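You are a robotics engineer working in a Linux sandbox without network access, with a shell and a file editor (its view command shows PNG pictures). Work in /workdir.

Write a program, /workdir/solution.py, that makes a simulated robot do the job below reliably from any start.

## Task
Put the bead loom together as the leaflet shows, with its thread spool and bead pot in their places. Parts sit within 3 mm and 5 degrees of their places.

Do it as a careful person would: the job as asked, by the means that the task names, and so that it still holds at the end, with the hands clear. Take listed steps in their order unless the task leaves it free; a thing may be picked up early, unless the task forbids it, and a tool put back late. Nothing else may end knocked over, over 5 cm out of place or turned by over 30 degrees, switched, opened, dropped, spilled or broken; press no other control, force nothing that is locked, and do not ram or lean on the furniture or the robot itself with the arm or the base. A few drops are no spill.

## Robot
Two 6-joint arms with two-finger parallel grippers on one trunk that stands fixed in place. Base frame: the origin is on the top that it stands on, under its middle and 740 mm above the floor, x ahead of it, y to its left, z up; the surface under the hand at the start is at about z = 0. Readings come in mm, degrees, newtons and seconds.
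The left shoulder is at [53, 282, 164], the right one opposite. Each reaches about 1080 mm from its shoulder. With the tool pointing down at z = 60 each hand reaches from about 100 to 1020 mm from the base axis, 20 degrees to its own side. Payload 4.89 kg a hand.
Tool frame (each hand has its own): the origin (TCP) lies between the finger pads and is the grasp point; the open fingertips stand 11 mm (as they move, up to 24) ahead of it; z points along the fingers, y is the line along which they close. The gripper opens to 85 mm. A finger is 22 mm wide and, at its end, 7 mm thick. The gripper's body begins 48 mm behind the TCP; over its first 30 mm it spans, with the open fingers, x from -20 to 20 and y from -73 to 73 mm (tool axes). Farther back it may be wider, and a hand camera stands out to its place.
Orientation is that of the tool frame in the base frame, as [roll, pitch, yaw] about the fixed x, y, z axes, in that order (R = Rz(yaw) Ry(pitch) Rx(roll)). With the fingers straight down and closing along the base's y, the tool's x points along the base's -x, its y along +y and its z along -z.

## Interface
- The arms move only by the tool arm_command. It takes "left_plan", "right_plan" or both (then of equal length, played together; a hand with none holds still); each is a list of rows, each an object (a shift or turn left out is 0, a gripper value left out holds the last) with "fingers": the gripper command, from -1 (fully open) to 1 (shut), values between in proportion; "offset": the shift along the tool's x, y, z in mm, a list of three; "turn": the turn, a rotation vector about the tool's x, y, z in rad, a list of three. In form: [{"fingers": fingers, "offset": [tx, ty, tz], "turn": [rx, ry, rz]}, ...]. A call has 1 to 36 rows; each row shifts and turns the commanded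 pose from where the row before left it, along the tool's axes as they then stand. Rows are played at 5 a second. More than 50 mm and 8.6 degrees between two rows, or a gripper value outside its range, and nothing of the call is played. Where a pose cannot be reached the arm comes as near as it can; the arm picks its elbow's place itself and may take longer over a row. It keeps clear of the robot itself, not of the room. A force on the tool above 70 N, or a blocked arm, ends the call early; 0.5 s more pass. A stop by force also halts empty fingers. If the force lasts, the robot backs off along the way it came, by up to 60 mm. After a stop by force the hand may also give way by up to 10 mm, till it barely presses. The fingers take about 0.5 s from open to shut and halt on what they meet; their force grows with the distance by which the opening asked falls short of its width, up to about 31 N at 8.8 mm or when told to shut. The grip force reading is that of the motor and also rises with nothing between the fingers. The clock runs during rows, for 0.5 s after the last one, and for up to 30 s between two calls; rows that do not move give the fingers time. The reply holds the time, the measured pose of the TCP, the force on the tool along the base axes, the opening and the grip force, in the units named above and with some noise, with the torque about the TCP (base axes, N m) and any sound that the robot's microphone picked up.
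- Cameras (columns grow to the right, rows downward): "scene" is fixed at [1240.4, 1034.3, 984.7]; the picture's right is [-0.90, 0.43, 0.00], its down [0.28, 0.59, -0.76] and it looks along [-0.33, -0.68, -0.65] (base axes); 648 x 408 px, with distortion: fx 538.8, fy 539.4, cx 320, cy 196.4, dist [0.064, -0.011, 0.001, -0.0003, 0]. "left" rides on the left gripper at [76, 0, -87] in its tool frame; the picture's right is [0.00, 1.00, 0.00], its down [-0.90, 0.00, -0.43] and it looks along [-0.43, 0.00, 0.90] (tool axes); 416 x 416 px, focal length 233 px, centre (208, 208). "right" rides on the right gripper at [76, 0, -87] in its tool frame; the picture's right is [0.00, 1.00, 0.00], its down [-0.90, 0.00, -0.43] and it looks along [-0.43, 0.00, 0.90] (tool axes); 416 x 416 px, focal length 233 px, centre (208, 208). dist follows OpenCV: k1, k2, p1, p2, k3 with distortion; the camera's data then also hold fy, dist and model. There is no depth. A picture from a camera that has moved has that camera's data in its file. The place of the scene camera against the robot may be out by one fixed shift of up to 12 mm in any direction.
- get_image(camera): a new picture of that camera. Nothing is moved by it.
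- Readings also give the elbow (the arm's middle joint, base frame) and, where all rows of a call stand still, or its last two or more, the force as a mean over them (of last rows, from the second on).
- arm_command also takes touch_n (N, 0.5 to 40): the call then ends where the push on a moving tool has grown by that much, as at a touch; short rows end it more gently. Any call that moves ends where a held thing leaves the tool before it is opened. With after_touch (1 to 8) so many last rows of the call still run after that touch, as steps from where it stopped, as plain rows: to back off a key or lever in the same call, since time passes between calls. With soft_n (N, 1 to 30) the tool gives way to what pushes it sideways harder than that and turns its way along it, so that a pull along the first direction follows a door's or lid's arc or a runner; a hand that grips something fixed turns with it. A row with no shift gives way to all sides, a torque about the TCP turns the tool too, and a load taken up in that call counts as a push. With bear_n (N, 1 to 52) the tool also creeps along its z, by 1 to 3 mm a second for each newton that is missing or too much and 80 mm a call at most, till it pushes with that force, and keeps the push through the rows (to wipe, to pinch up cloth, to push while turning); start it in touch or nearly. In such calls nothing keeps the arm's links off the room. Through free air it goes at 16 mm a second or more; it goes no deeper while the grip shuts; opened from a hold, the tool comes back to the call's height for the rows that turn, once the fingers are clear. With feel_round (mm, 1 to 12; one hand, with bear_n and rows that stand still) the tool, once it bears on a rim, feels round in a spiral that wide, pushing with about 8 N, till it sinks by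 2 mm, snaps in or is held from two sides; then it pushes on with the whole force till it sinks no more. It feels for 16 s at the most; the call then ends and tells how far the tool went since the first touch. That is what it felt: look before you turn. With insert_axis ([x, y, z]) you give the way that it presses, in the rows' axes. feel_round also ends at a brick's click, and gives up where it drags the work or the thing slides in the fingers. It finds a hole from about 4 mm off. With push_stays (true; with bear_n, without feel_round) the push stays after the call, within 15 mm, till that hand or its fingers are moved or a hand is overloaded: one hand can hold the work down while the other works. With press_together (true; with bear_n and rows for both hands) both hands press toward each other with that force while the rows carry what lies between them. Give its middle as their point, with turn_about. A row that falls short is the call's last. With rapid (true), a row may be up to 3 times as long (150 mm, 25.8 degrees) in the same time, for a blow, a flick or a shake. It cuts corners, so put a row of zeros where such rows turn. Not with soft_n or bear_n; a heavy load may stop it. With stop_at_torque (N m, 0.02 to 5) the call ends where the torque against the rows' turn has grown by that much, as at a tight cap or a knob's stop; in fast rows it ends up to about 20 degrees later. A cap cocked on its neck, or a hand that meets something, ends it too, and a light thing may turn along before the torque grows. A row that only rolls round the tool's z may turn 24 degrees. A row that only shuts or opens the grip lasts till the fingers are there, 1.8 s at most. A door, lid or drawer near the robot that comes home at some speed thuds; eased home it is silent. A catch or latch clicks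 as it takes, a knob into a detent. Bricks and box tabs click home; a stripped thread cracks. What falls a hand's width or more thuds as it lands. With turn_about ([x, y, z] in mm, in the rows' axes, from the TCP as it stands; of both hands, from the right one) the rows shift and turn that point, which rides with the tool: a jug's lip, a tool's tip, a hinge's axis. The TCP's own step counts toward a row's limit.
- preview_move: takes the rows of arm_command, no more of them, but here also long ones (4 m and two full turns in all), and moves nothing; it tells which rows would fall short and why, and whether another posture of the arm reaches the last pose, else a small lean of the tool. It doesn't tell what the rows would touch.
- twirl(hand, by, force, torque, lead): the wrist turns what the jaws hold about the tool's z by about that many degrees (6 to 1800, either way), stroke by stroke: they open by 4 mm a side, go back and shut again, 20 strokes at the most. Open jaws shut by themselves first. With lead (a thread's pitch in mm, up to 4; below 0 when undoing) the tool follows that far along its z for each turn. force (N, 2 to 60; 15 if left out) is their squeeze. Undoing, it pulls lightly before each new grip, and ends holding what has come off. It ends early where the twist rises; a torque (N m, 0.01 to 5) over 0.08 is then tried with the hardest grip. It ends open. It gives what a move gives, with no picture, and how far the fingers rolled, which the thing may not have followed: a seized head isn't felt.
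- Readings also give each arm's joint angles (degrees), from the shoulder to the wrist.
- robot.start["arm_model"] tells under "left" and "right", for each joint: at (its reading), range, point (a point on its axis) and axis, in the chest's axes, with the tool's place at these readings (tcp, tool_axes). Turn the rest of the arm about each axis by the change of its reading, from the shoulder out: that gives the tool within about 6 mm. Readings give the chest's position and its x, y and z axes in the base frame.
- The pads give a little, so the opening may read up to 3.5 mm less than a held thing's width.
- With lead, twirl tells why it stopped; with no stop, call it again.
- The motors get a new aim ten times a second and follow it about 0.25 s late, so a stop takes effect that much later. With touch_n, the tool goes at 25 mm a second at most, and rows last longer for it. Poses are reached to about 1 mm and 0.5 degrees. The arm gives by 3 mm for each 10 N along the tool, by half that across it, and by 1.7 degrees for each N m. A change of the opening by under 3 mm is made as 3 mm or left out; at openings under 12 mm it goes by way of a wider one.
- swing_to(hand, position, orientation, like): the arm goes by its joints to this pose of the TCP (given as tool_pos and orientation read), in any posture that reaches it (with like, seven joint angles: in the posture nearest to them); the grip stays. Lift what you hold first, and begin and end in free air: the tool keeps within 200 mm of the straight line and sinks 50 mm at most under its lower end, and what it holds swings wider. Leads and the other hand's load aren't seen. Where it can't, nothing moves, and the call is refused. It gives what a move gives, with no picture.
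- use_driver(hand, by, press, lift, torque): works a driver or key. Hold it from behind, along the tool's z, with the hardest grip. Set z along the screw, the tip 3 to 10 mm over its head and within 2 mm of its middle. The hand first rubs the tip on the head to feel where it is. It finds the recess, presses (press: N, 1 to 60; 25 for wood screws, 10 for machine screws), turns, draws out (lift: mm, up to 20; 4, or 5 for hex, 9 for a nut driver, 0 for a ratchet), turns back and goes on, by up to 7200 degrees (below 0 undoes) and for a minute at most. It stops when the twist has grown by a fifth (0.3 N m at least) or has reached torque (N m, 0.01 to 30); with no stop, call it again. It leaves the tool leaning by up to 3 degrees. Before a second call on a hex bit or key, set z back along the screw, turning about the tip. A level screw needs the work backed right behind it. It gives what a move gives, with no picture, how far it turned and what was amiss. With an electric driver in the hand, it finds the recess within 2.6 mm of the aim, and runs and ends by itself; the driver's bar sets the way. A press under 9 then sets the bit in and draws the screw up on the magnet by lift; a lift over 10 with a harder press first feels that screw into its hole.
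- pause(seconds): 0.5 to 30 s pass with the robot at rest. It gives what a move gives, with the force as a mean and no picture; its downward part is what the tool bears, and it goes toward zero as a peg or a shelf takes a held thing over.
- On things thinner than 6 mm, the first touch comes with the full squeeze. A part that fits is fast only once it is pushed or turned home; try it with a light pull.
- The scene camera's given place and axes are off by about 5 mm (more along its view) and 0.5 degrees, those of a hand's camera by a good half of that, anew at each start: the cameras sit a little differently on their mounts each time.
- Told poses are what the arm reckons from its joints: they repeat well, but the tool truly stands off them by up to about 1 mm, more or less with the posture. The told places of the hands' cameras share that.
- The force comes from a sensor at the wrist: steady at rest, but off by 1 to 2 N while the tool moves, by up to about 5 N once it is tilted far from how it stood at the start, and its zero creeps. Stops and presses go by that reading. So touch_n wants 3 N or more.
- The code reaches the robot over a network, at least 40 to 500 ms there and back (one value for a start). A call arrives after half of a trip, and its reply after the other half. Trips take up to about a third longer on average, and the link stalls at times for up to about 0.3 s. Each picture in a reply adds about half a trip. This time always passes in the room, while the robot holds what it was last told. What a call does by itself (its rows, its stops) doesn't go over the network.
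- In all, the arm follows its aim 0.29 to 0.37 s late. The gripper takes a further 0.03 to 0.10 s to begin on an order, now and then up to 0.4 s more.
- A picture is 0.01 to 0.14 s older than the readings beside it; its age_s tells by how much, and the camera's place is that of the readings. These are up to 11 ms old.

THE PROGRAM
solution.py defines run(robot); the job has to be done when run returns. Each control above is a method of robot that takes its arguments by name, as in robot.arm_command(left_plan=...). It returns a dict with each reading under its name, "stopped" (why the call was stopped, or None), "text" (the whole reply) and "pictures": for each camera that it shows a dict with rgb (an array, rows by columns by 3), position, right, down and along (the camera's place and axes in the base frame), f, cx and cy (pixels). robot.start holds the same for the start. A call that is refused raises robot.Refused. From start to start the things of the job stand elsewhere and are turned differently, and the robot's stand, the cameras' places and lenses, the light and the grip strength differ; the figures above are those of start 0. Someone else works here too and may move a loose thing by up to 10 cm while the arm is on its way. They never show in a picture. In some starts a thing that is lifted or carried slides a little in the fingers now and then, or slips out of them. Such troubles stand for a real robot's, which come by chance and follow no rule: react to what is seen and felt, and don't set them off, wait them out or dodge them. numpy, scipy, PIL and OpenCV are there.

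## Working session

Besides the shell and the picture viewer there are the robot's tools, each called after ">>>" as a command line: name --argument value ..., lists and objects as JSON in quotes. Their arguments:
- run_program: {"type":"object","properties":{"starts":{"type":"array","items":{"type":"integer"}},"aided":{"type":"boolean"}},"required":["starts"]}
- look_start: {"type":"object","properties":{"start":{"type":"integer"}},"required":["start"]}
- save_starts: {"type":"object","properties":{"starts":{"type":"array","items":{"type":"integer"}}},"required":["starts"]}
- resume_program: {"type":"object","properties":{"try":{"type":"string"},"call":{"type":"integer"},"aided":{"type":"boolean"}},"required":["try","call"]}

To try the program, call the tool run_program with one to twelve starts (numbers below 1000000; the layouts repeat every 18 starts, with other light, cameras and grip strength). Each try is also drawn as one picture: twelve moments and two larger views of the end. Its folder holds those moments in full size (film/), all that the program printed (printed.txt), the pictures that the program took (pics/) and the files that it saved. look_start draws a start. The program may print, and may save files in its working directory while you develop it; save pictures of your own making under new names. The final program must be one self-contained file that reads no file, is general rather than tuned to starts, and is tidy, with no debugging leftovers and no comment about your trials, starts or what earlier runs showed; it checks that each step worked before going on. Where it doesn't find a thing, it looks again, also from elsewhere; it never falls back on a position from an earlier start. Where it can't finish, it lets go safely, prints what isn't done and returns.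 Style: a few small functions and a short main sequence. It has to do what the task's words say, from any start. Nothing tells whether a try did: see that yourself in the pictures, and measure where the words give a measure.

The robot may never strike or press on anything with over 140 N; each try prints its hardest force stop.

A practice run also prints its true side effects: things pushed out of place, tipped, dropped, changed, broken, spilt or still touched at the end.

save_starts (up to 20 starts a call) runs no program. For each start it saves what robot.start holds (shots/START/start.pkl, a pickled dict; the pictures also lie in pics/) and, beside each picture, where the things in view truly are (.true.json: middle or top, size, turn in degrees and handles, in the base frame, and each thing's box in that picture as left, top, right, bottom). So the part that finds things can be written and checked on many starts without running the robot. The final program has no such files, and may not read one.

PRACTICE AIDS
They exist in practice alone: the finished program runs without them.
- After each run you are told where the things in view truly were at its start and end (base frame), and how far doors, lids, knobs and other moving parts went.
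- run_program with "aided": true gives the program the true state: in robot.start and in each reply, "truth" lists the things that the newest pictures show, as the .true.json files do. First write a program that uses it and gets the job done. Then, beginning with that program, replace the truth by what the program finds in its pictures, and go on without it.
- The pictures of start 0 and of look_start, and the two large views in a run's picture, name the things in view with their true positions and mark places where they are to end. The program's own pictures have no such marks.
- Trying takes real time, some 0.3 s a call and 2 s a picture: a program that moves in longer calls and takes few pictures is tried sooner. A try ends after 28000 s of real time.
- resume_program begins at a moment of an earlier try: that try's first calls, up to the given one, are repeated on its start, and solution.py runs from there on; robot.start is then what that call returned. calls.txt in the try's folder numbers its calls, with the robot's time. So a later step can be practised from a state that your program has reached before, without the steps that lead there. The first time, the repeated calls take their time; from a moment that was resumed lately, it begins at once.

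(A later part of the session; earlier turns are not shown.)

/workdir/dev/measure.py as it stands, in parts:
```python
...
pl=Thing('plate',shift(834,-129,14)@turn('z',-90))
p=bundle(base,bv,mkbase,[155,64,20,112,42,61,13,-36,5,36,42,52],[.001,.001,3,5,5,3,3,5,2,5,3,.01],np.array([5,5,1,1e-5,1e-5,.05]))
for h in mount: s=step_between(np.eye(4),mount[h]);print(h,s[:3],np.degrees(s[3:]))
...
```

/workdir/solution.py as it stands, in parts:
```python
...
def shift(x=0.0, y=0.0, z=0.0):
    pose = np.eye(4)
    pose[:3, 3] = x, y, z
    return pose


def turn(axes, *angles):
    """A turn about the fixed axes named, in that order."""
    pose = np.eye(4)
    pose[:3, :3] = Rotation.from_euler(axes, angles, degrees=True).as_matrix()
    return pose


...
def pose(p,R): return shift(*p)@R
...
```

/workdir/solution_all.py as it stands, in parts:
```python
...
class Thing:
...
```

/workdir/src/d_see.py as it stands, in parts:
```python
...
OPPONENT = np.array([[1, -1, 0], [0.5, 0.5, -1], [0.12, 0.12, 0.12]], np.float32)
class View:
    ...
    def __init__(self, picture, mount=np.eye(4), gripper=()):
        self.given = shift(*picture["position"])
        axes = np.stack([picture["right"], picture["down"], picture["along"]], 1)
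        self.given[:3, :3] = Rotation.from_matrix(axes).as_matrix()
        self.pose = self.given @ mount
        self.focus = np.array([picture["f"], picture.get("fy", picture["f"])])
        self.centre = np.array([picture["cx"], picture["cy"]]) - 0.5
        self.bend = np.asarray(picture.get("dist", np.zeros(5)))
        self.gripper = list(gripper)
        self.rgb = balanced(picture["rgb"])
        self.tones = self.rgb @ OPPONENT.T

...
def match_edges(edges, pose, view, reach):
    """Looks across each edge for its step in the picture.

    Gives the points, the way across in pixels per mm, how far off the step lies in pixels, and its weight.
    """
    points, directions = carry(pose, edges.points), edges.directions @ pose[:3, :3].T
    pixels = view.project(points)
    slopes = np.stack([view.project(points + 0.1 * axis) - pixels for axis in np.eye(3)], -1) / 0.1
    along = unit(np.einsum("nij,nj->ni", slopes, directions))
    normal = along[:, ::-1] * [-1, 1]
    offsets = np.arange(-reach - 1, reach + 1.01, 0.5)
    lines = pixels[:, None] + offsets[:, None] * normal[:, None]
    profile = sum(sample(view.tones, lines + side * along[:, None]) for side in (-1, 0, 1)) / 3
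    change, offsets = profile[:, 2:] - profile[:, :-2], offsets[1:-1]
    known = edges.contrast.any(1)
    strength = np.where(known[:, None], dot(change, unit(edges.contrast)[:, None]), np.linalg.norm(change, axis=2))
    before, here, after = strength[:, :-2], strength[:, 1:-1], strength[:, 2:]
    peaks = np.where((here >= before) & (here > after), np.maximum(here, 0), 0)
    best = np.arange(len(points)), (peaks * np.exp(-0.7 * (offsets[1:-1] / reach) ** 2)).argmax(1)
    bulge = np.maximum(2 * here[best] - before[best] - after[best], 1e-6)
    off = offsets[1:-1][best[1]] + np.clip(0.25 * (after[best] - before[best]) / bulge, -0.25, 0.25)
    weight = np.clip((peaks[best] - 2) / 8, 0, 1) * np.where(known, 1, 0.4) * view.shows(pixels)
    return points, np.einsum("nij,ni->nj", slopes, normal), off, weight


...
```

>>> run_program --starts '[30,31,32,33,34,35]' --aided true

```text
start 30: the program ran to its end; ended at 104 s after 55 calls; force stops 0; side effects: none; picture: runs/007_start30/film.png
truly, at the start (base frame, mm): loom base middle [806.0, 70.0, 26.0], turned 86.0 degrees; notched side plate middle [889.0, -319.0, 46.0], turned -25.0 degrees; notched side plate middle [908.0, -277.0, 46.0], turned -25.0 degrees; notched side plate middle [928.0, -236.0, 46.0], turned -25.0 degrees; notched side plate middle [947.0, -194.0, 46.0], turned -25.0 degrees; wooden roller middle [895.0, 500.0, 11.0], turned -166.0 degrees; steel warp bar middle [742.0, 262.0, 6.0], turned 98.0 degrees; wooden roller middle [996.0, 139.0, 11.0], turned 61.0 degrees; steel warp bar middle [802.0, 427.0, 6.0], turned -172.0 degrees; purple thread spool middle [750.0, -195.0, 19.0], turned -45.0 degrees; orange bead pot middle [743.0, 322.0, 18.0], turned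 -6.0 degrees; jump ring wire spool middle [400.0, -670.0, 75.0], turned 180.0 degrees; leaflet middle [554.0, 285.0, 133.0], turned -90.0 degrees; red sorting dish middle [270.0, -810.0, 76.0], turned 180.0 degrees; jar lid middle [500.0, -890.0, 128.0], turned 180.0 degrees; clasp jar middle [500.0, -890.0, 93.0], turned 180.0 degrees
truly, at the end (base frame, mm): loom base middle [806.0, 70.0, 26.0], turned 86.0 degrees; notched side plate middle [889.0, -319.0, 46.0], turned -25.0 degrees; notched side plate middle [908.0, -277.0, 46.0], turned -25.0 degrees; notched side plate middle [928.0, -236.0, 46.0], turned -25.0 degrees; notched side plate middle [947.0, -194.0, 46.0], turned -25.0 degrees; wooden roller middle [895.0, 500.0, 11.0], turned -166.0 degrees; steel warp bar middle [742.0, 262.0, 6.0], turned 98.0 degrees; wooden roller middle [996.0, 139.0, 11.0], turned 61.0 degrees; steel warp bar middle [802.0, 427.0, 6.0], turned -172.0 degrees; purple thread spool middle [750.0, -195.0, 19.0], turned -45.0 degrees; orange bead pot middle [743.0, 322.0, 18.0], turned -6.0 degrees; leaflet middle [554.0, 285.0, 133.0], turned -90.0 degrees; leaflet middle [546.0, -219.0, 133.0], turned 84.0 degrees; jump ring wire spool middle [400.0, -670.0, 75.0], turned 180.0 degrees

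start 31: the program ran to its end; ended at 94 s after 55 calls; force stops 0; side effects: none; picture: runs/007_start31/film.png
truly, at the start (base frame, mm): loom base middle [857.0, -93.0, 26.0], turned 2.0 degrees; notched side plate middle [817.0, -387.0, 46.0], turned -20.0 degrees; notched side plate middle [833.0, -343.0, 46.0], turned -20.0 degrees; notched side plate middle [849.0, -300.0, 46.0], turned -20.0 degrees; notched side plate middle [865.0, -257.0, 46.0], turned -20.0 degrees; wooden roller middle [950.0, 395.0, 17.0], turned 14.0 degrees; steel warp bar middle [721.0, 334.0, 6.0], turned 139.0 degrees; wooden roller middle [722.0, 176.0, 11.0], turned -10.0 degrees; steel warp bar middle [820.0, 201.0, 6.0], turned 157.0 degrees; purple thread spool middle [982.0, -246.0, 19.0], turned -160.0 degrees; orange bead pot middle [923.0, 51.0, 18.0], turned 147.0 degrees; leaflet middle [554.0, 235.0, 133.0], turned -90.0 degrees; large stone tray middle [250.0, 272.0, 6.0], turned -90.0 degrees; jump ring wire spool middle [400.0, -720.0, 75.0], turned 180.0 degrees; brass collar middle [263.0, 10.0, 24.0], turned -90.0 degrees; red sorting dish middle [270.0, -860.0, 76.0], turned 180.0 degrees
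truly, at the end (base frame, mm): loom base middle [857.0, -93.0, 26.0], turned 2.0 degrees; notched side plate middle [817.0, -387.0, 46.0], turned -20.0 degrees; notched side plate middle [833.0, -343.0, 46.0], turned -20.0 degrees; notched side plate middle [849.0, -300.0, 46.0], turned -20.0 degrees; notched side plate middle [865.0, -257.0, 46.0], turned -20.0 degrees; wooden roller middle [950.0, 395.0, 17.0], turned 14.0 degrees; steel warp bar middle [721.0, 334.0, 6.0], turned 139.0 degrees; wooden roller middle [722.0, 176.0, 11.0], turned -10.0 degrees; steel warp bar middle [820.0, 201.0, 6.0], turned 157.0 degrees; purple thread spool middle [982.0, -246.0, 19.0], turned -160.0 degrees; orange bead pot middle [923.0, 51.0, 18.0], turned 147.0 degrees; leaflet middle [554.0, 235.0, 133.0], turned -90.0 degrees; leaflet middle [520.0, -215.0, 133.0], turned 90.0 degrees

start 32: the program ran to its end; ended at 86 s after 55 calls; force stops 0; side effects: none; picture: runs/007_start32/film.png
truly, at the start (base frame, mm): loom base middle [849.0, 88.0, 26.0], turned 161.0 degrees; notched side plate middle [924.0, -224.0, 46.0], turned 9.0 degrees; notched side plate middle [916.0, -178.0, 46.0], turned 9.0 degrees; notched side plate middle [909.0, -133.0, 46.0], turned 9.0 degrees; notched side plate middle [901.0, -87.0, 46.0], turned 9.0 degrees; wooden roller middle [955.0, 265.0, 22.0], turned 88.0 degrees; steel warp bar middle [949.0, 505.0, 6.0], turned -41.0 degrees; wooden roller middle [957.0, 316.0, 22.0], turned 88.0 degrees; steel warp bar middle [765.0, 297.0, 6.0], turned -106.0 degrees; purple thread spool middle [992.0, -375.0, 19.0], turned 113.0 degrees; orange bead pot middle [740.0, 468.0, 18.0], turned 48.0 degrees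; jump ring wire spool middle [400.0, -670.0, 75.0], turned 180.0 degrees; leaflet middle [554.0, 285.0, 133.0], turned -90.0 degrees; red sorting dish middle [270.0, -810.0, 76.0], turned 180.0 degrees; clasp jar middle [500.0, -890.0, 93.0], turned 180.0 degrees; green gemstone middle [308.0, 374.0, 12.0], turned -90.0 degrees
truly, at the end (base frame, mm): loom base middle [849.0, 88.0, 26.0], turned 161.0 degrees; notched side plate middle [924.0, -224.0, 46.0], turned 9.0 degrees; notched side plate middle [916.0, -178.0, 46.0], turned 9.0 degrees; notched side plate middle [909.0, -133.0, 46.0], turned 9.0 degrees; notched side plate middle [901.0, -87.0, 46.0], turned 9.0 degrees; wooden roller middle [955.0, 265.0, 22.0], turned 88.0 degrees; steel warp bar middle [949.0, 505.0, 6.0], turned -41.0 degrees; wooden roller middle [957.0, 316.0, 22.0], turned 88.0 degrees; steel warp bar middle [765.0, 297.0, 6.0], turned -106.0 degrees; purple thread spool middle [992.0, -375.0, 19.0], turned 113.0 degrees; orange bead pot middle [740.0, 468.0, 18.0], turned 48.0 degrees; leaflet middle [554.0, 285.0, 133.0], turned -90.0 degrees; jump ring wire spool middle [400.0, -670.0, 75.0], turned 180.0 degrees; leaflet middle [543.0, -175.0, 133.0], turned 92.0 degrees

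start 33: the program ran to its end; ended at 100 s after 55 calls; force stops 0; side effects: none; picture: runs/007_start33/film.png
truly, at the start (base frame, mm): loom base middle [841.0, -72.0, 26.0], turned -134.0 degrees; notched side plate middle [935.0, -425.0, 46.0], turned 17.0 degrees; notched side plate middle [921.0, -381.0, 46.0], turned 17.0 degrees; notched side plate middle [908.0, -337.0, 46.0], turned 17.0 degrees; notched side plate middle [894.0, -293.0, 46.0], turned 17.0 degrees; wooden roller middle [926.0, 178.0, 17.0], turned -84.0 degrees; steel warp bar middle [889.0, 376.0, 6.0], turned -150.0 degrees; wooden roller middle [953.0, 360.0, 15.0], turned 179.0 degrees; steel warp bar middle [772.0, 256.0, 6.0], turned 99.0 degrees; purple thread spool middle [788.0, -327.0, 19.0], turned 26.0 degrees; orange bead pot middle [766.0, 198.0, 18.0], turned -87.0 degrees; leaflet middle [554.0, 135.0, 133.0], turned -90.0 degrees; green gemstone middle [308.0, 224.0, 12.0], turned -90.0 degrees; jump ring wire spool middle [400.0, -820.0, 75.0], turned 180.0 degrees; blue gemstone middle [308.0, 117.0, 13.0], turned -90.0 degrees; green gemstone middle [250.0, 227.0, 12.0], turned -90.0 degrees
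truly, at the end (base frame, mm): loom base middle [841.0, -72.0, 26.0], turned -134.0 degrees; notched side plate middle [935.0, -425.0, 46.0], turned 17.0 degrees; notched side plate middle [921.0, -381.0, 46.0], turned 17.0 degrees; notched side plate middle [908.0, -337.0, 46.0], turned 17.0 degrees; notched side plate middle [894.0, -293.0, 46.0], turned 17.0 degrees; wooden roller middle [926.0, 178.0, 17.0], turned -84.0 degrees; steel warp bar middle [889.0, 376.0, 6.0], turned -150.0 degrees; wooden roller middle [953.0, 360.0, 15.0], turned 179.0 degrees; steel warp bar middle [772.0, 256.0, 6.0], turned 99.0 degrees; purple thread spool middle [788.0, -327.0, 19.0], turned 26.0 degrees; orange bead pot middle [766.0, 198.0, 18.0], turned -87.0 degrees; leaflet middle [545.0, -349.0, 133.0], turned 88.0 degrees

start 34: the program ran to its end; ended at 86 s after 55 calls; force stops 0; side effects: none; picture: runs/007_start34/film.png
truly, at the start (base frame, mm): loom base middle [793.0, 12.0, 26.0], turned -69.0 degrees; notched side plate middle [784.0, -340.0, 46.0], turned 1.0 degrees; notched side plate middle [783.0, -294.0, 46.0], turned 1.0 degrees; notched side plate middle [782.0, -248.0, 46.0], turned 1.0 degrees; notched side plate middle [781.0, -203.0, 46.0], turned 1.0 degrees; wooden roller middle [930.0, 236.0, 22.0], turned 90.0 degrees; steel warp bar middle [823.0, 398.0, 6.0], turned -154.0 degrees; wooden roller middle [934.0, 443.0, 11.0], turned 106.0 degrees; steel warp bar middle [689.0, 266.0, 6.0], turned -15.0 degrees; purple thread spool middle [961.0, -52.0, 19.0], turned 123.0 degrees; orange bead pot middle [995.0, 122.0, 18.0], turned 155.0 degrees; leaflet middle [554.0, 235.0, 133.0], turned -90.0 degrees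; green gemstone middle [308.0, 324.0, 12.0], turned -90.0 degrees; jump ring wire spool middle [400.0, -720.0, 75.0], turned 180.0 degrees; red gemstone middle [250.0, 272.0, 14.0], turned -90.0 degrees; green gemstone middle [250.0, 327.0, 12.0], turned -90.0 degrees
truly, at the end (base frame, mm): loom base middle [793.0, 12.0, 26.0], turned -69.0 degrees; notched side plate middle [784.0, -340.0, 46.0], turned 1.0 degrees; notched side plate middle [783.0, -294.0, 46.0], turned 1.0 degrees; notched side plate middle [782.0, -248.0, 46.0], turned 1.0 degrees; notched side plate middle [781.0, -203.0, 46.0], turned 1.0 degrees; wooden roller middle [930.0, 236.0, 22.0], turned 90.0 degrees; steel warp bar middle [823.0, 398.0, 6.0], turned -154.0 degrees; wooden roller middle [934.0, 443.0, 11.0], turned 106.0 degrees; steel warp bar middle [689.0, 266.0, 6.0], turned -15.0 degrees; purple thread spool middle [961.0, -52.0, 19.0], turned 123.0 degrees; orange bead pot middle [995.0, 122.0, 18.0], turned 155.0 degrees; leaflet middle [523.0, -236.0, 133.0], turned 92.0 degrees; leaflet middle [554.0, 235.0, 133.0], turned -90.0 degrees

start 35: the program ran to its end; ended at 89 s after 55 calls; force stops 0; side effects: none; picture: runs/007_start35/film.png
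truly, at the start (base frame, mm): loom base middle [924.0, 5.0, 26.0], turned -90.0 degrees; notched side plate middle [831.0, -343.0, 46.0], turned 14.0 degrees; notched side plate middle [820.0, -299.0, 46.0], turned 14.0 degrees; notched side plate middle [809.0, -254.0, 46.0], turned 14.0 degrees; notched side plate middle [797.0, -210.0, 46.0], turned 14.0 degrees; wooden roller middle [790.0, 83.0, 11.0], turned 161.0 degrees; steel warp bar middle [967.0, 457.0, 6.0], turned 92.0 degrees; wooden roller middle [777.0, 254.0, 11.0], turned -90.0 degrees; steel warp bar middle [948.0, 344.0, 12.0], turned 116.0 degrees; purple thread spool middle [833.0, -430.0, 19.0], turned 125.0 degrees; orange bead pot middle [733.0, -19.0, 18.0], turned 2.0 degrees; leaflet middle [554.0, 235.0, 133.0], turned -90.0 degrees; leaflet middle [586.0, -233.0, 133.0], turned 93.0 degrees; green gemstone middle [308.0, 324.0, 12.0], turned -90.0 degrees; white gemstone middle [305.0, -218.0, 12.0], turned -90.0 degrees; blue gemstone middle [308.0, 217.0, 13.0], turned -90.0 degrees
truly, at the end (base frame, mm): loom base middle [924.0, 5.0, 26.0], turned -90.0 degrees; notched side plate middle [831.0, -343.0, 46.0], turned 14.0 degrees; notched side plate middle [820.0, -299.0, 46.0], turned 14.0 degrees; notched side plate middle [809.0, -254.0, 46.0], turned 14.0 degrees; notched side plate middle [797.0, -210.0, 46.0], turned 14.0 degrees; wooden roller middle [790.0, 83.0, 11.0], turned 161.0 degrees; steel warp bar middle [967.0, 457.0, 6.0], turned 92.0 degrees; wooden roller middle [777.0, 254.0, 11.0], turned -90.0 degrees; steel warp bar middle [948.0, 344.0, 12.0], turned 116.0 degrees; purple thread spool middle [833.0, -430.0, 19.0], turned 125.0 degrees; orange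 bead pot middle [733.0, -19.0, 18.0], turned 2.0 degrees; leaflet middle [554.0, 235.0, 133.0], turned -90.0 degrees; leaflet middle [586.0, -233.0, 133.0], turned 93.0 degrees
```

```bash
cd /workdir
python3 - <<'E'
s=open('src/d_see.py').read()
s=s.replace("self.tones = self.rgb @ OPPONENT.T","self.tones = (self.rgb / 160) ** 2.2 @ OPPONENT.T       # in linear light, where blur shifts no edge")
s=s.replace("""    change, offsets = profile[:, 2:] - profile[:, :-2], offsets[1:-1]
""","""    gain = 73 / np.clip(profile[..., 2].mean(1) / 0.36, 0.03, None) ** 0.55
    change, offsets = (profile[:, 2:] - profile[:, :-2]) * gain[:, None, None], offsets[1:-1]
""")
open('src/d_see.py','w').write(s)
s=open('dev/measure.py').read()
s=s.replace("[.001,.001,3,5,5,3,3,5,2,5,3,.01],np.array([5,5,1,","[.001,.001,.001,.001,.001,3,3,5,2,5,3,.01],np.array([5,5,.01,")
open('dev/measure.py','w').write(s)
E
cd dev; python3 measure.py
cat > data.py <<'E'
from lib import *
import json
NAMES={'loom base':'base','notched side plate':'plate','wooden roller':'roller','steel warp bar':'bar','purple thread spool':'spool','orange bead pot':'pot','leaflet':'leaflet','slotted stand':'stand','roller rest':'rest'}
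def to_thing(t):
    k=NAMES[t['name']]; x,y,z=t['centre']; yaw=t['yaw']
    if k in('roller','bar'): return Thing(k,shift(x,y,z)@turn('z',yaw)@turn('x',90))
    if k=='plate': return Thing(k,shift(x,y,z-41)@turn('z',yaw+180))
    return Thing(k,shift(x,y,0)@turn('z',yaw))
def load(st):
    S=pickle.load(open(glob.glob(f'/workdir/runs/00[67]_start{st}/shots.pkl')[0],'rb'))
    T={}
    for s in S:
        for t in s['truth']:
            if t['name'] in NAMES: T.setdefault((t['name'],tuple(t['centre'])),t)
    return {s['name']:s for s in S},[to_thing(t) for t in T.values()],list(T.values())
if __name__=='__main__':
    for st in range(18,36):
        S,T,raw=load(st)
        print(st,len(S),[(t.kind,t.pose[:2,3].tolist(),r['yaw']) for t,r in zip(T,raw) if t.kind in('rest','stand')],len(T))
E
python3 data.py
```

```text
base n 5892 med res 0.28 pos [874.71 -14.59  -0.  ] rpy [ -0.     0.   -90.38]
   {'L': 155.0, 'W': 64.0, 'top': 20.0, 'sx': 112.0, 'sy': 42.0, 'sl': 61.21, 'sw': 12.85, 'px': -35.69, 'pd': 3.1, 'wx': 36.4, 'wd': 41.72, 'ph': 52.0}
left [ 2.06 -0.1  -4.18] [ 0.1  -0.36  0.43]
right [-0.25 -0.08 -6.43] [-0.02  0.03  0.55]
roller n 830 med res 0.34 pos [794.79 337.08  11.45] rpy [90.16  0.   77.29]
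   {'b': 34.2, 'd': 21.85, 'a': 2.59, 'c': 49.91, 'cd': 23.53, 'L': 57.54}
roller n 844 med res 0.53 pos [793.54 267.77  12.28] rpy [ 90.02   0.   -82.45]
   {'b': 34.63, 'd': 21.89, 'a': 6.51, 'c': 49.89, 'cd': 23.19, 'L': 58.2}
bar n 739 med res 0.32 pos [869.   440.37   7.05] rpy [ 89.73   0.   -73.41]
   {'b': 34.29, 'd': 12.27, 'a': 4.9, 'c': 50.65, 'cd': 10.35, 'L': 57.0}
bar n 518 med res 0.38 pos [894.23 181.93   6.71] rpy [ 89.37  -0.   -90.59]
   {'b': 34.49, 'd': 12.24, 'a': 3.62, 'c': 50.74, 'cd': 10.09, 'L': 58.02}
spool n 345 med res 0.32 pos [1021.13 -230.98    0.8 ] rpy [ 0. -0. -0.]
   {'d': 31.47, 'fd': 31.37, 'f': 2.85, 'h': 38.23}
pot n 291 med res 0.43 pos [747.39 198.39   0.58] rpy [-0.  0.  0.]
   {'d': 40.88, 'gd': 33.85, 'l': 26.55, 'h': 33.92}
plate n 598 med res 0.26 pos [ 891.36 -253.62    5.25] rpy [  -0.05   -0.15 -162.39]
   {'w': 29.98, 't': 6.03, 'a': -18.24, 'b': -9.35, 'c': 4.13, 'd': 12.87, 'e': 20.47, 'h1': 54.34, 'f1': 44.07, 'h2': 81.65, 'f2': 71.91}
plate n 690 med res 0.2 pos [ 905.43 -297.61    5.39] rpy [   0.07    0.59 -162.75]
   {'w': 29.81, 't': 6.09, 'a': -18.97, 'b': -9.2, 'c': 3.9, 'd': 13.0, 'e': 21.04, 'h1': 55.33, 'f1': 43.46, 'h2': 81.67, 'f2': 71.64}
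plate n 505 med res 0.22 pos [ 918.57 -341.27    5.04] rpy [  -0.27    0.07 -163.03]
   {'w': 30.06, 't': 6.07, 'a': -18.38, 'b': -8.85, 'c': 3.96, 'd': 12.58, 'e': 20.52, 'h1': 55.62, 'f1': 43.74, 'h2': 81.68, 'f2': 70.87}
plate n 406 med res 0.24 pos [ 931.53 -384.64    5.19] rpy [  -0.9    -0.35 -163.62]
   {'w': 30.1, 't': 6.21, 'a': -18.56, 'b': -9.3, 'c': 4.05, 'd': 13.07, 'e': 20.53, 'h1': 55.2, 'f1': 43.84, 'h2': 81.23, 'f2': 71.74}
stand n 650 med res 0.28 pos [ 911.67 -319.31    0.45] rpy [ -0.    -0.   107.24]
   {'L': 91.85, 'W': 41.95, 'h': 14.78}
18 25 [('rest', [925.0, 227.0], 92.0), ('stand', [806.0, -335.0], 107.0)] 15
19 25 [('rest', [924.0, 256.0], 89.0), ('stand', [870.0, -222.0], 79.0)] 15
20 25 [('rest', [904.0, 308.0], 97.0), ('stand', [805.0, -295.0], 67.0)] 15
21 25 [('rest', [942.0, 238.0], 75.0), ('stand', [942.0, -334.0], 124.0)] 15
22 25 [('rest', [944.0, 293.0], 106.0), ('stand', [913.0, -319.0], 108.0)] 15
23 25 [('rest', [940.0, 383.0], 86.0), ('stand', [846.0, -259.0], 99.0)] 15
24 25 [('rest', [943.0, 216.0], 79.0), ('stand', [805.0, -378.0], 94.0)] 15
25 25 [('rest', [960.0, 211.0], 86.0), ('stand', [923.0, -373.0], 125.0)] 15
26 25 [('rest', [919.0, 362.0], 92.0), ('stand', [885.0, -222.0], 105.0)] 15
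27 25 [('rest', [952.0, 295.0], 73.0), ('stand', [842.0, -292.0], 99.0)] 15
28 25 [('rest', [950.0, 248.0], 85.0), ('stand', [894.0, -374.0], 79.0)] 15
29 25 [('rest', [900.0, 200.0], 89.0), ('stand', [932.0, -415.0], 116.0)] 15
30 25 [('rest', [939.0, 351.0], 106.0), ('stand', [918.0, -257.0], 65.0)] 15
31 25 [('rest', [973.0, 311.0], 87.0), ('stand', [841.0, -322.0], 70.0)] 15
32 25 [('rest', [958.0, 334.0], 88.0), ('stand', [912.0, -156.0], 99.0)] 15
33 25 [('rest', [963.0, 234.0], 102.0), ('stand', [915.0, -359.0], 107.0)] 15
34 25 [('rest', [930.0, 305.0], 90.0), ('stand', [783.0, -271.0], 91.0)] 15
35 25 [('rest', [989.0, 333.0], 88.0), ('stand', [814.0, -276.0], 104.0)] 15
```

```bash
cd /workdir && ls && ls src dev runs | head -100 && wc -l src/*.py dev/*.py
```

```text
dev
log.txt
montage.py
pics
runs
shots
solution.py
solution_all.py
src
start0
v
dev:
data.py
dry.py
k0.py
k1.py
lib.py
measure.py
rect.py
sheet.py
t1.py
x1.py
x2.py
x3.py
x4.py

runs:
002_start1
003_start4
004_start4
005_start4
006_start18
006_start19
006_start20
006_start21
006_start22
006_start23
006_start24
006_start25
006_start26
006_start27
006_start28
006_start29
007_start30
007_start31
007_start32
007_start33
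007_start34
007_start35

src:
a_geo.py
b_kit.py
c_arm.py
d_see.py
  144 src/a_geo.py
   40 src/b_kit.py
   76 src/c_arm.py
  120 src/d_see.py
   19 dev/data.py
   23 dev/dry.py
   53 dev/k0.py
   29 dev/k1.py
   27 dev/lib.py
   90 dev/measure.py
   13 dev/rect.py
   11 dev/sheet.py
   30 dev/t1.py
   44 dev/x1.py
   44 dev/x2.py
   53 dev/x3.py
   31 dev/x4.py
  847 total
```

```bash
cd /workdir && cat src/a_geo.py src/b_kit.py src/c_arm.py src/d_see.py
```

```text
"""Puts the bead loom together: side plates, then spool and bead pot, then rollers and warp bars.

Things are found by fitting their known shapes to the pictures. Every grip is chosen so that the
arm clears the room both where it takes a part and where it sets it down.
Lengths are in mm, angles in degrees, poses are 4 x 4 matrices in the robot's base frame.
"""
from dataclasses import dataclass, field
from itertools import product

import cv2
import numpy as np
from scipy.spatial.transform import Rotation


# ---------------------------------------------------------------- poses

UP = np.array([0.0, 0.0, 1.0])


def shift(x=0.0, y=0.0, z=0.0):
    pose = np.eye(4)
    pose[:3, 3] = x, y, z
    return pose


def turn(axes, *angles):
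    """A turn about the fixed axes named, in that order."""
    pose = np.eye(4)
    pose[:3, :3] = Rotation.from_euler(axes, angles, degrees=True).as_matrix()
    return pose


def inverse(pose):
    return np.linalg.inv(pose)


def carry(pose, points):
    """Points given in the frame of a pose (or of many poses), in the frame around it."""
    return points @ np.swapaxes(pose[..., :3, :3], -1, -2) + pose[..., None, :3, 3]


def unit(vectors):
    return vectors / np.maximum(np.linalg.norm(vectors, axis=-1, keepdims=True), 1e-9)


def dot(a, b):
    return (a * b).sum(-1)


def radial(angle):
    """Level unit vectors at these angles (rad)."""
    return np.stack([np.cos(angle), np.sin(angle), np.zeros_like(angle)], -1)


def step_pose(step):
    """The pose for a shift and a rotation vector (rad), six numbers in all."""
    pose = shift(*step[:3])
    pose[:3, :3] = Rotation.from_rotvec(step[3:]).as_matrix()
    return pose


def step_between(start, end):
    """The shift and rotation vector (rad) that lead from one pose to another, in the first one's axes."""
    relative = inverse(start) @ end
    return np.r_[relative[:3, 3], Rotation.from_matrix(relative[:3, :3]).as_rotvec()]


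def moved(pose, by):
    """A pose shifted along the base axes."""
    return shift(*by) @ pose


# ---------------------------------------------------------------- shapes

@dataclass
class Solid:
    """A box, or a cylinder about its own z, of one colour."""
    colour: str
    pose: np.ndarray
    half: np.ndarray
    round: bool = False

    def distance(self, points):
        """How far points lie outside it; below zero inside."""
        away = np.abs((points - self.pose[:3, 3]) @ self.pose[:3, :3])
        if self.round:
            away = np.stack([np.hypot(away[:, 0], away[:, 1]), away[:, 2]], 1)
        away = away - self.half[-away.shape[1]:]
        return np.linalg.norm(np.maximum(away, 0), axis=1) + np.minimum(away.max(1), 0)

    def hit(self, eye, rays):
        """How far each ray runs to it (inf if it misses), and along which axis the face it meets lies."""
        eye, rays = (eye - self.pose[:3, 3]) @ self.pose[:3, :3], rays @ self.pose[:3, :3] + 1e-9
        middle, spread = -eye / rays, self.half / np.abs(rays)
        if self.round:
            flat = (rays[:, :2] ** 2).sum(1)
            nearest = -(rays[:, :2] @ eye[:2]) / flat
            square = nearest ** 2 - (eye[:2] @ eye[:2] - self.half[0] ** 2) / flat
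            middle[:, :2] = nearest[:, None]
            spread[:, :2] = np.where(square > 0, np.sqrt(np.abs(square)), -1)[:, None]
        enter, leave = (middle - spread).max(1), (middle + spread).min(1)
        return np.where((enter < leave) & (enter > 0), enter, np.inf), (middle - spread).argmax(1)

    def edges(self, eye, spacing):
        """Points on its edges and on its outline as seen from eye, and the edge's direction at each."""
        points, directions, lines = [], [], []
        if self.round:
            radius = self.half[0]
            count = int(np.clip(2 * np.pi * radius / spacing, 12, 60))
            rim = radial(np.linspace(0, 2 * np.pi, count, endpoint=False))
            points += [radius * rim + side * self.half * UP for side in (-1, 1)]
            directions += [np.cross(UP, rim)] * 2
            x, y, _ = (eye - self.pose[:3, 3]) @ self.pose[:3, :3]
            grazing = np.arccos(min(1, radius / np.hypot(x, y)))
            lines = [(radius * radial(np.arctan2(y, x) + side * grazing), 2) for side in (-1, 1)]
        else:
            for axis, a, b in product(range(3), (-1, 1), (-1, 1)):
                lines.append((np.roll([0, a, b], axis) * self.half, axis))
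        for middle, axis in lines:
            count = int(np.clip(2 * self.half[axis] / spacing, 1, 40))
            along = np.eye(3)[axis]
            points.append(middle + np.outer((2 * np.arange(count) + 1) / count - 1, along * self.half))
            directions.append(np.tile(along, (count, 1)))
        return carry(self.pose, np.vstack(points)), np.vstack(directions) @ self.pose[:3, :3].T

    def at(self, pose):
        return Solid(self.colour, pose @ self.pose, self.half, self.round)


def box(colour, xs, ys, zs):
    ends = np.sort(np.array([xs, ys, zs], float), axis=1)
    return Solid(colour, shift(*ends.mean(1)), np.diff(ends)[:, 0] / 2)


def drum(colour, diameter, zs, x=0.0):
    return Solid(colour, shift(x, 0, np.mean(zs)), np.array([diameter, diameter, np.ptp(zs)]) / 2, True)


def cast(solids, eye, points):
    """For the line of sight through each point: how far it runs, the solid it meets and which face."""
    rays = unit(points - eye)
    runs, faces = np.array([solid.hit(eye, rays) for solid in solids]).transpose(1, 0, 2)
    first, each = runs.argmin(0), np.arange(len(rays))
    return runs[first, each], np.where(np.isfinite(runs.min(0)), first, -1), faces[first, each]


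# ---------------------------------------------------------------- the kit

BASE_TOP, SLOT_X, SLOT_Y = 20.0, 112.0, 43.0
PEG_X, WELL_X = -35.0, 35.0


def rod(body, diameter, axle, cap, cap_diameter):
    ends = [solid for side in (-1, 1) for solid in (drum("brass", axle, (side * 35, side * 50)),
                                                    drum(cap, cap_diameter, (side * 50, side * 59)))]
    return [drum(body, diameter, (-35, 35))] + ends


def comb(*teeth):
    return [box("teal", (left, right), (-6, 6), (0, top)) for left, right, top in teeth]


SHAPES = {
    "base": [box("wood", (-155, 155), (-64, 64), (0, BASE_TOP)), drum("brass", 6, (BASE_TOP, 52), PEG_X),
             drum("well", 40, (BASE_TOP - 1, BASE_TOP + 0.01), WELL_X)]
            + [box("slot", (x - 31, x + 31), (y - 7, y + 7), (BASE_TOP - 1, BASE_TOP + 0.01))
               for x in (-SLOT_X, SLOT_X) for y in (-SLOT_Y, SLOT_Y)],
    "plate": comb((-30, -19, 55), (-19, -9, 44), (-9, 3, 55), (3, 12.5, 82), (12.5, 20, 71), (20, 30, 82)),
    "roller": rod("wood", 22, 8, "red", 23),
    "bar": rod("steel", 12, 6, "brass", 10),
    "spool": [drum("purple", 28, (2, 36)), drum("white", 30, (0, 2)), drum("white", 30, (36, 38))],
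    "pot": [drum("orange", 40, (27, 35)), drum("glass", 38, (0, 27))],
    "stand": [box("walnut", (-92, 92), (-42, 42), (0, 15))],
    "rest": [box("walnut", (-94, 94), (-50, 50), (0, 6))],
}


@dataclass(eq=False)
class Thing:
    kind: str
    pose: np.ndarray

    def solids(self):
        return [solid.at(self.pose) for solid in SHAPES[self.kind]]


# ---------------------------------------------------------------- the arms

SIDES = {"left": np.array([1.0, -1.0, 1.0]), "right": np.ones(3)}     # the left arm mirrors the right
SHOULDER = np.array([60.0, -420.0, 164.0])
UPPER_ARM, FOREARM, SIDE_STEP, WRIST, HAND = 425.0, 392.0, 134.0, 100.0, 242.0
JOINT_LOW = np.array([-165, -90, 14, -60, 15, -168])
JOINT_HIGH = np.array([165, 107, 158, 267, 165, 168])
DOWN = turn("y", 180)


def joints_for(side, tools):
    """The six joint angles for each tool pose, elbow up; NaN where a pose is out of reach."""
    x, z, place = (tools[..., :3, column] * SIDES[side] for column in (0, 2, 3))
    centre = place - SHOULDER - HAND * z
    with np.errstate(invalid="ignore"):
        swing = (np.arctan2(centre[..., 1], centre[..., 0])
                 - np.arcsin(SIDE_STEP / np.hypot(centre[..., 0], centre[..., 1])))
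        along, across = radial(swing), radial(swing + np.pi / 2)
        link = unit(np.cross(z, across))
        out, high = dot(centre - WRIST * link, along), (centre - WRIST * link)[..., 2]
        elbow = np.arccos((out ** 2 + high ** 2 - UPPER_ARM ** 2 - FOREARM ** 2) / (2 * UPPER_ARM * FOREARM))
        lift = np.arctan2(out, high) - np.arctan2(FOREARM * np.sin(elbow), UPPER_ARM + FOREARM * np.cos(elbow))
        bend = lift + elbow + np.arctan2(link[..., 2], dot(link, along))
        roll = np.arctan2(dot(np.cross(x, link), z), -dot(link, x))
        joints = np.degrees(np.stack([swing, lift, elbow, bend, np.arccos(dot(z, across)), roll], -1))
    allowed = ((joints >= JOINT_LOW) & (joints <= JOINT_HIGH)).all(-1, keepdims=True)
    return np.where(allowed, joints, np.nan)


def arm_at(side, joints):
    """The tool poses for these joint angles, and the corners of the arm from shoulder to gripper."""
    swing, lift, elbow, bend, lean, roll = np.moveaxis(np.radians(joints), -1, 0)[..., None]
    along, across = radial(swing[..., 0]), radial(swing[..., 0] + np.pi / 2)
    upper = UPPER_ARM * (np.sin(lift) * along + np.cos(lift) * UP)
    lower = upper + FOREARM * (np.sin(lift + elbow) * along + np.cos(lift + elbow) * UP)
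    link = np.cos(bend - lift - elbow) * along + np.sin(bend - lift - elbow) * UP
    z = np.cos(lean) * across - np.sin(lean) * np.cross(link, across)
    x = -np.cos(roll) * link - np.sin(roll) * np.cross(z, link)
    wrist = lower + SIDE_STEP * across
    centre = wrist + WRIST * link
    corners = np.stack([138 * across, upper + 138 * across, upper, lower - 15 * across, wrist + 10 * across,
                        wrist - 20 * link, centre, centre - 20 * z, centre + 110 * z], -2)
    x, z, place = x * SIDES[side], z * SIDES[side], (centre + HAND * z + SHOULDER) * SIDES[side]
    tools = np.tile(np.eye(4), x.shape[:-1] + (1, 1))
    tools[..., :3, :] = np.stack([x, np.cross(z, x), z, place], -1)
    return tools, (corners + SHOULDER) * SIDES[side]


def tip_ahead(gap):
    """How far the fingertips stand ahead of the TCP at this opening."""
    return np.sqrt(57.5 ** 2 - (gap / 2 - 5.7) ** 2) - 33.0


def link_bar(start, end, width):
    """A link of the gripper between two pivots, given by their y and z."""
    (y0, z0), (y1, z1) = start, end
    pose = shift(0, (y0 + y1) / 2, (z0 + z1) / 2) @ turn("x", np.degrees(np.arctan2(z1 - z0, y1 - y0)))
    return Solid("black", pose, np.array([width / 2, np.hypot(y1 - y0, z1 - z0) / 2 + 5, 6]))


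def finger_solids(gap):
    """Pads and links of both fingers in the tool's frame."""
    y, z = gap / 2, tip_ahead(gap)
    knuckle, heel = (y + 7.5, z - 44), (y + 26, z - 51)
    crank = (np.interp(gap, (0, 45, 85), (55, 63, 64)), np.interp(gap, (0, 45, 85), (-62, -73, -85)))
    finger = [box("black", (-11, 11), (y, y + 7), (z - 38, z)),
              box("black", (-7, 7), (y + 7, y + 13), (z - 38, z - 6)),
              link_bar(knuckle, heel, 27), link_bar((13, -76), knuckle, 38), link_bar(heel, crank, 35)]
    return finger + [solid.at(turn("z", 180)) for solid in finger]


PALM = [box("black", (-15, 15), (-22, 22), (-70, -48)), box("black", (-20, 20), (-43, 43), (-102, -66)),
        drum("black", 76, (-160, -102))]
CAMERA_HOUSINGS = [box("black", (62, 94), (-22, 22), (-115, -81)), box("black", (-57, -30), (-18, 18), (-120, -81))]


# ---------------------------------------------------------------- seeing

COLOURS = {"table": (160, 160, 160), "black": (30, 30, 30), "wood": (215, 165, 100), "walnut": (105, 70, 50),
           "slot": (115, 85, 50), "well": (170, 130, 80), "teal": (30, 125, 120), "red": (165, 35, 40),
           "brass": (185, 140, 35), "steel": (140, 140, 145), "orange": (220, 110, 45),
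           "purple": (80, 40, 125), "white": (215, 210, 205), "glass": (135, 115, 105)}
OPPONENT = np.array([[1, -1, 0], [0.5, 0.5, -1], [0.12, 0.12, 0.12]], np.float32)


class View:
    """A picture with its camera; mount corrects the camera's given place."""

    def __init__(self, picture, mount=np.eye(4), gripper=()):
        self.given = shift(*picture["position"])
        axes = np.stack([picture["right"], picture["down"], picture["along"]], 1)
        self.given[:3, :3] = Rotation.from_matrix(axes).as_matrix()
        self.pose = self.given @ mount
        self.focus = np.array([picture["f"], picture.get("fy", picture["f"])])
        self.centre = np.array([picture["cx"], picture["cy"]]) - 0.5
        self.bend = np.asarray(picture.get("dist", np.zeros(5)))
        self.gripper = list(gripper)
        self.rgb = balanced(picture["rgb"])
        self.tones = (self.rgb / 160) ** 2.2 @ OPPONENT.T       # in linear light, where blur shifts no edge

    @property
    def eye(self):
        return self.pose[:3, 3]

    def project(self, points):
        local = (points - self.eye) @ self.pose[:3, :3]
        x, y = np.moveaxis(np.clip(local[..., :2] / np.maximum(local[..., 2:], 1), -1.5, 1.5), -1, 0)
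        k1, k2, p1, p2, k3 = self.bend
        square = x * x + y * y
        scale = 1 + square * (k1 + square * (k2 + square * k3)) + 2 * p1 * y + 2 * p2 * x
        return np.stack([x * scale + p2 * square, y * scale + p1 * square], -1) * self.focus + self.centre

    def shows(self, pixels, margin=2):
        return ((pixels > margin) & (pixels < np.array(self.rgb.shape[1::-1]) - 1 - margin)).all(-1)


def balanced(rgb):
    """The picture scaled so that its grey parts, which are mostly table, have the table's colour."""
    rgb = rgb.astype(np.float32)
    pixels = rgb[::3, ::3].reshape(-1, 3)
    pixels = pixels[pixels.min(1) > 50]
    grey = np.ones(3, np.float32)
    for tolerance in (0.3, 0.15, 0.08):
        cast_off = pixels / grey
        near = np.ptp(cast_off, axis=1) < tolerance * cast_off.max(1)
        if near.sum() > 50:
            grey = np.median(pixels[near], axis=0)
    return rgb * (160 / grey)


def sample(image, pixels):
    pixels = pixels.astype(np.float32)
    return cv2.remap(image, pixels[..., 0], pixels[..., 1], cv2.INTER_CUBIC, borderMode=cv2.BORDER_REPLICATE)


@dataclass
class Edges:
    """Points on a thing's edges that a view should show, and what should lie on their two sides."""
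    points: np.ndarray       # in the thing's frame
    directions: np.ndarray
    contrast: np.ndarray     # the expected change of tone across the edge; zero where only the shading changes


def visible_edges(thing, view, others):
    own = thing.solids()
    solids = own + [solid for other in others if other is not thing for solid in other.solids()] + view.gripper
    pixel = np.linalg.norm(thing.pose[:3, 3] - view.eye) / view.focus[0]
    points, directions = map(np.vstack, zip(*[solid.edges(view.eye, 3 * pixel) for solid in own]))
    ranges = np.linalg.norm(points - view.eye, axis=1)
    keep = view.shows(view.project(points), 6) & (cast(solids, view.eye, points)[0] > ranges - 0.4)
    keep &= np.linalg.norm(np.cross(directions, unit(points - view.eye)), axis=1) > 0.25
    points, directions, ranges = points[keep], directions[keep], ranges[keep]
    across = unit(np.cross(points - view.eye, directions)) * ranges[:, None] / view.focus[0]
    beside = points + np.array([-2.2, -0.6, 0.6, 2.2])[:, None, None] * across
    runs, met, faces = (found.reshape(4, -1) for found in cast(solids, view.eye, beside.reshape(-1, 3)))
    names = np.array([solid.colour for solid in solids] + ["table"])[met]
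    tones = np.array([COLOURS[solid.colour] for solid in solids] + [COLOURS["table"]])[met] @ OPPONENT.T
    clean = (names[0] == names[1]) & (names[2] == names[3]) & (faces[0] == faces[1]) & (faces[2] == faces[3])
    keep = clean & ((names[1] != names[2]) | (faces[1] != faces[2]))
    contrast = tones[2] - tones[1]
    contrast[np.linalg.norm(contrast, axis=1) < 22] = 0
    return Edges(carry(inverse(thing.pose), points[keep]), directions[keep] @ thing.pose[:3, :3], contrast[keep])


def match_edges(edges, pose, view, reach):
    """Looks across each edge for its step in the picture.

    Gives the points, the way across in pixels per mm, how far off the step lies in pixels, and its weight.
    """
    points, directions = carry(pose, edges.points), edges.directions @ pose[:3, :3].T
    pixels = view.project(points)
    slopes = np.stack([view.project(points + 0.1 * axis) - pixels for axis in np.eye(3)], -1) / 0.1
    along = unit(np.einsum("nij,nj->ni", slopes, directions))
    normal = along[:, ::-1] * [-1, 1]
    offsets = np.arange(-reach - 1, reach + 1.01, 0.5)
    lines = pixels[:, None] + offsets[:, None] * normal[:, None]
    profile = sum(sample(view.tones, lines + side * along[:, None]) for side in (-1, 0, 1)) / 3
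    gain = 73 / np.clip(profile[..., 2].mean(1) / 0.36, 0.03, None) ** 0.55
    change, offsets = (profile[:, 2:] - profile[:, :-2]) * gain[:, None, None], offsets[1:-1]
    known = edges.contrast.any(1)
    strength = np.where(known[:, None], dot(change, unit(edges.contrast)[:, None]), np.linalg.norm(change, axis=2))
    before, here, after = strength[:, :-2], strength[:, 1:-1], strength[:, 2:]
    peaks = np.where((here >= before) & (here > after), np.maximum(here, 0), 0)
    best = np.arange(len(points)), (peaks * np.exp(-0.7 * (offsets[1:-1] / reach) ** 2)).argmax(1)
    bulge = np.maximum(2 * here[best] - before[best] - after[best], 1e-6)
    off = offsets[1:-1][best[1]] + np.clip(0.25 * (after[best] - before[best]) / bulge, -0.25, 0.25)
    weight = np.clip((peaks[best] - 2) / 8, 0, 1) * np.where(known, 1, 0.4) * view.shows(pixels)
    return points, np.einsum("nij,ni->nj", slopes, normal), off, weight


def motion_terms(points, pull, frame):
    """How a small step of a frame, in its own axes, moves points along pull."""
    axes = frame[:3, :3]
    return np.hstack([pull @ axes, np.cross(points - frame[:3, 3], pull) @ axes])
```

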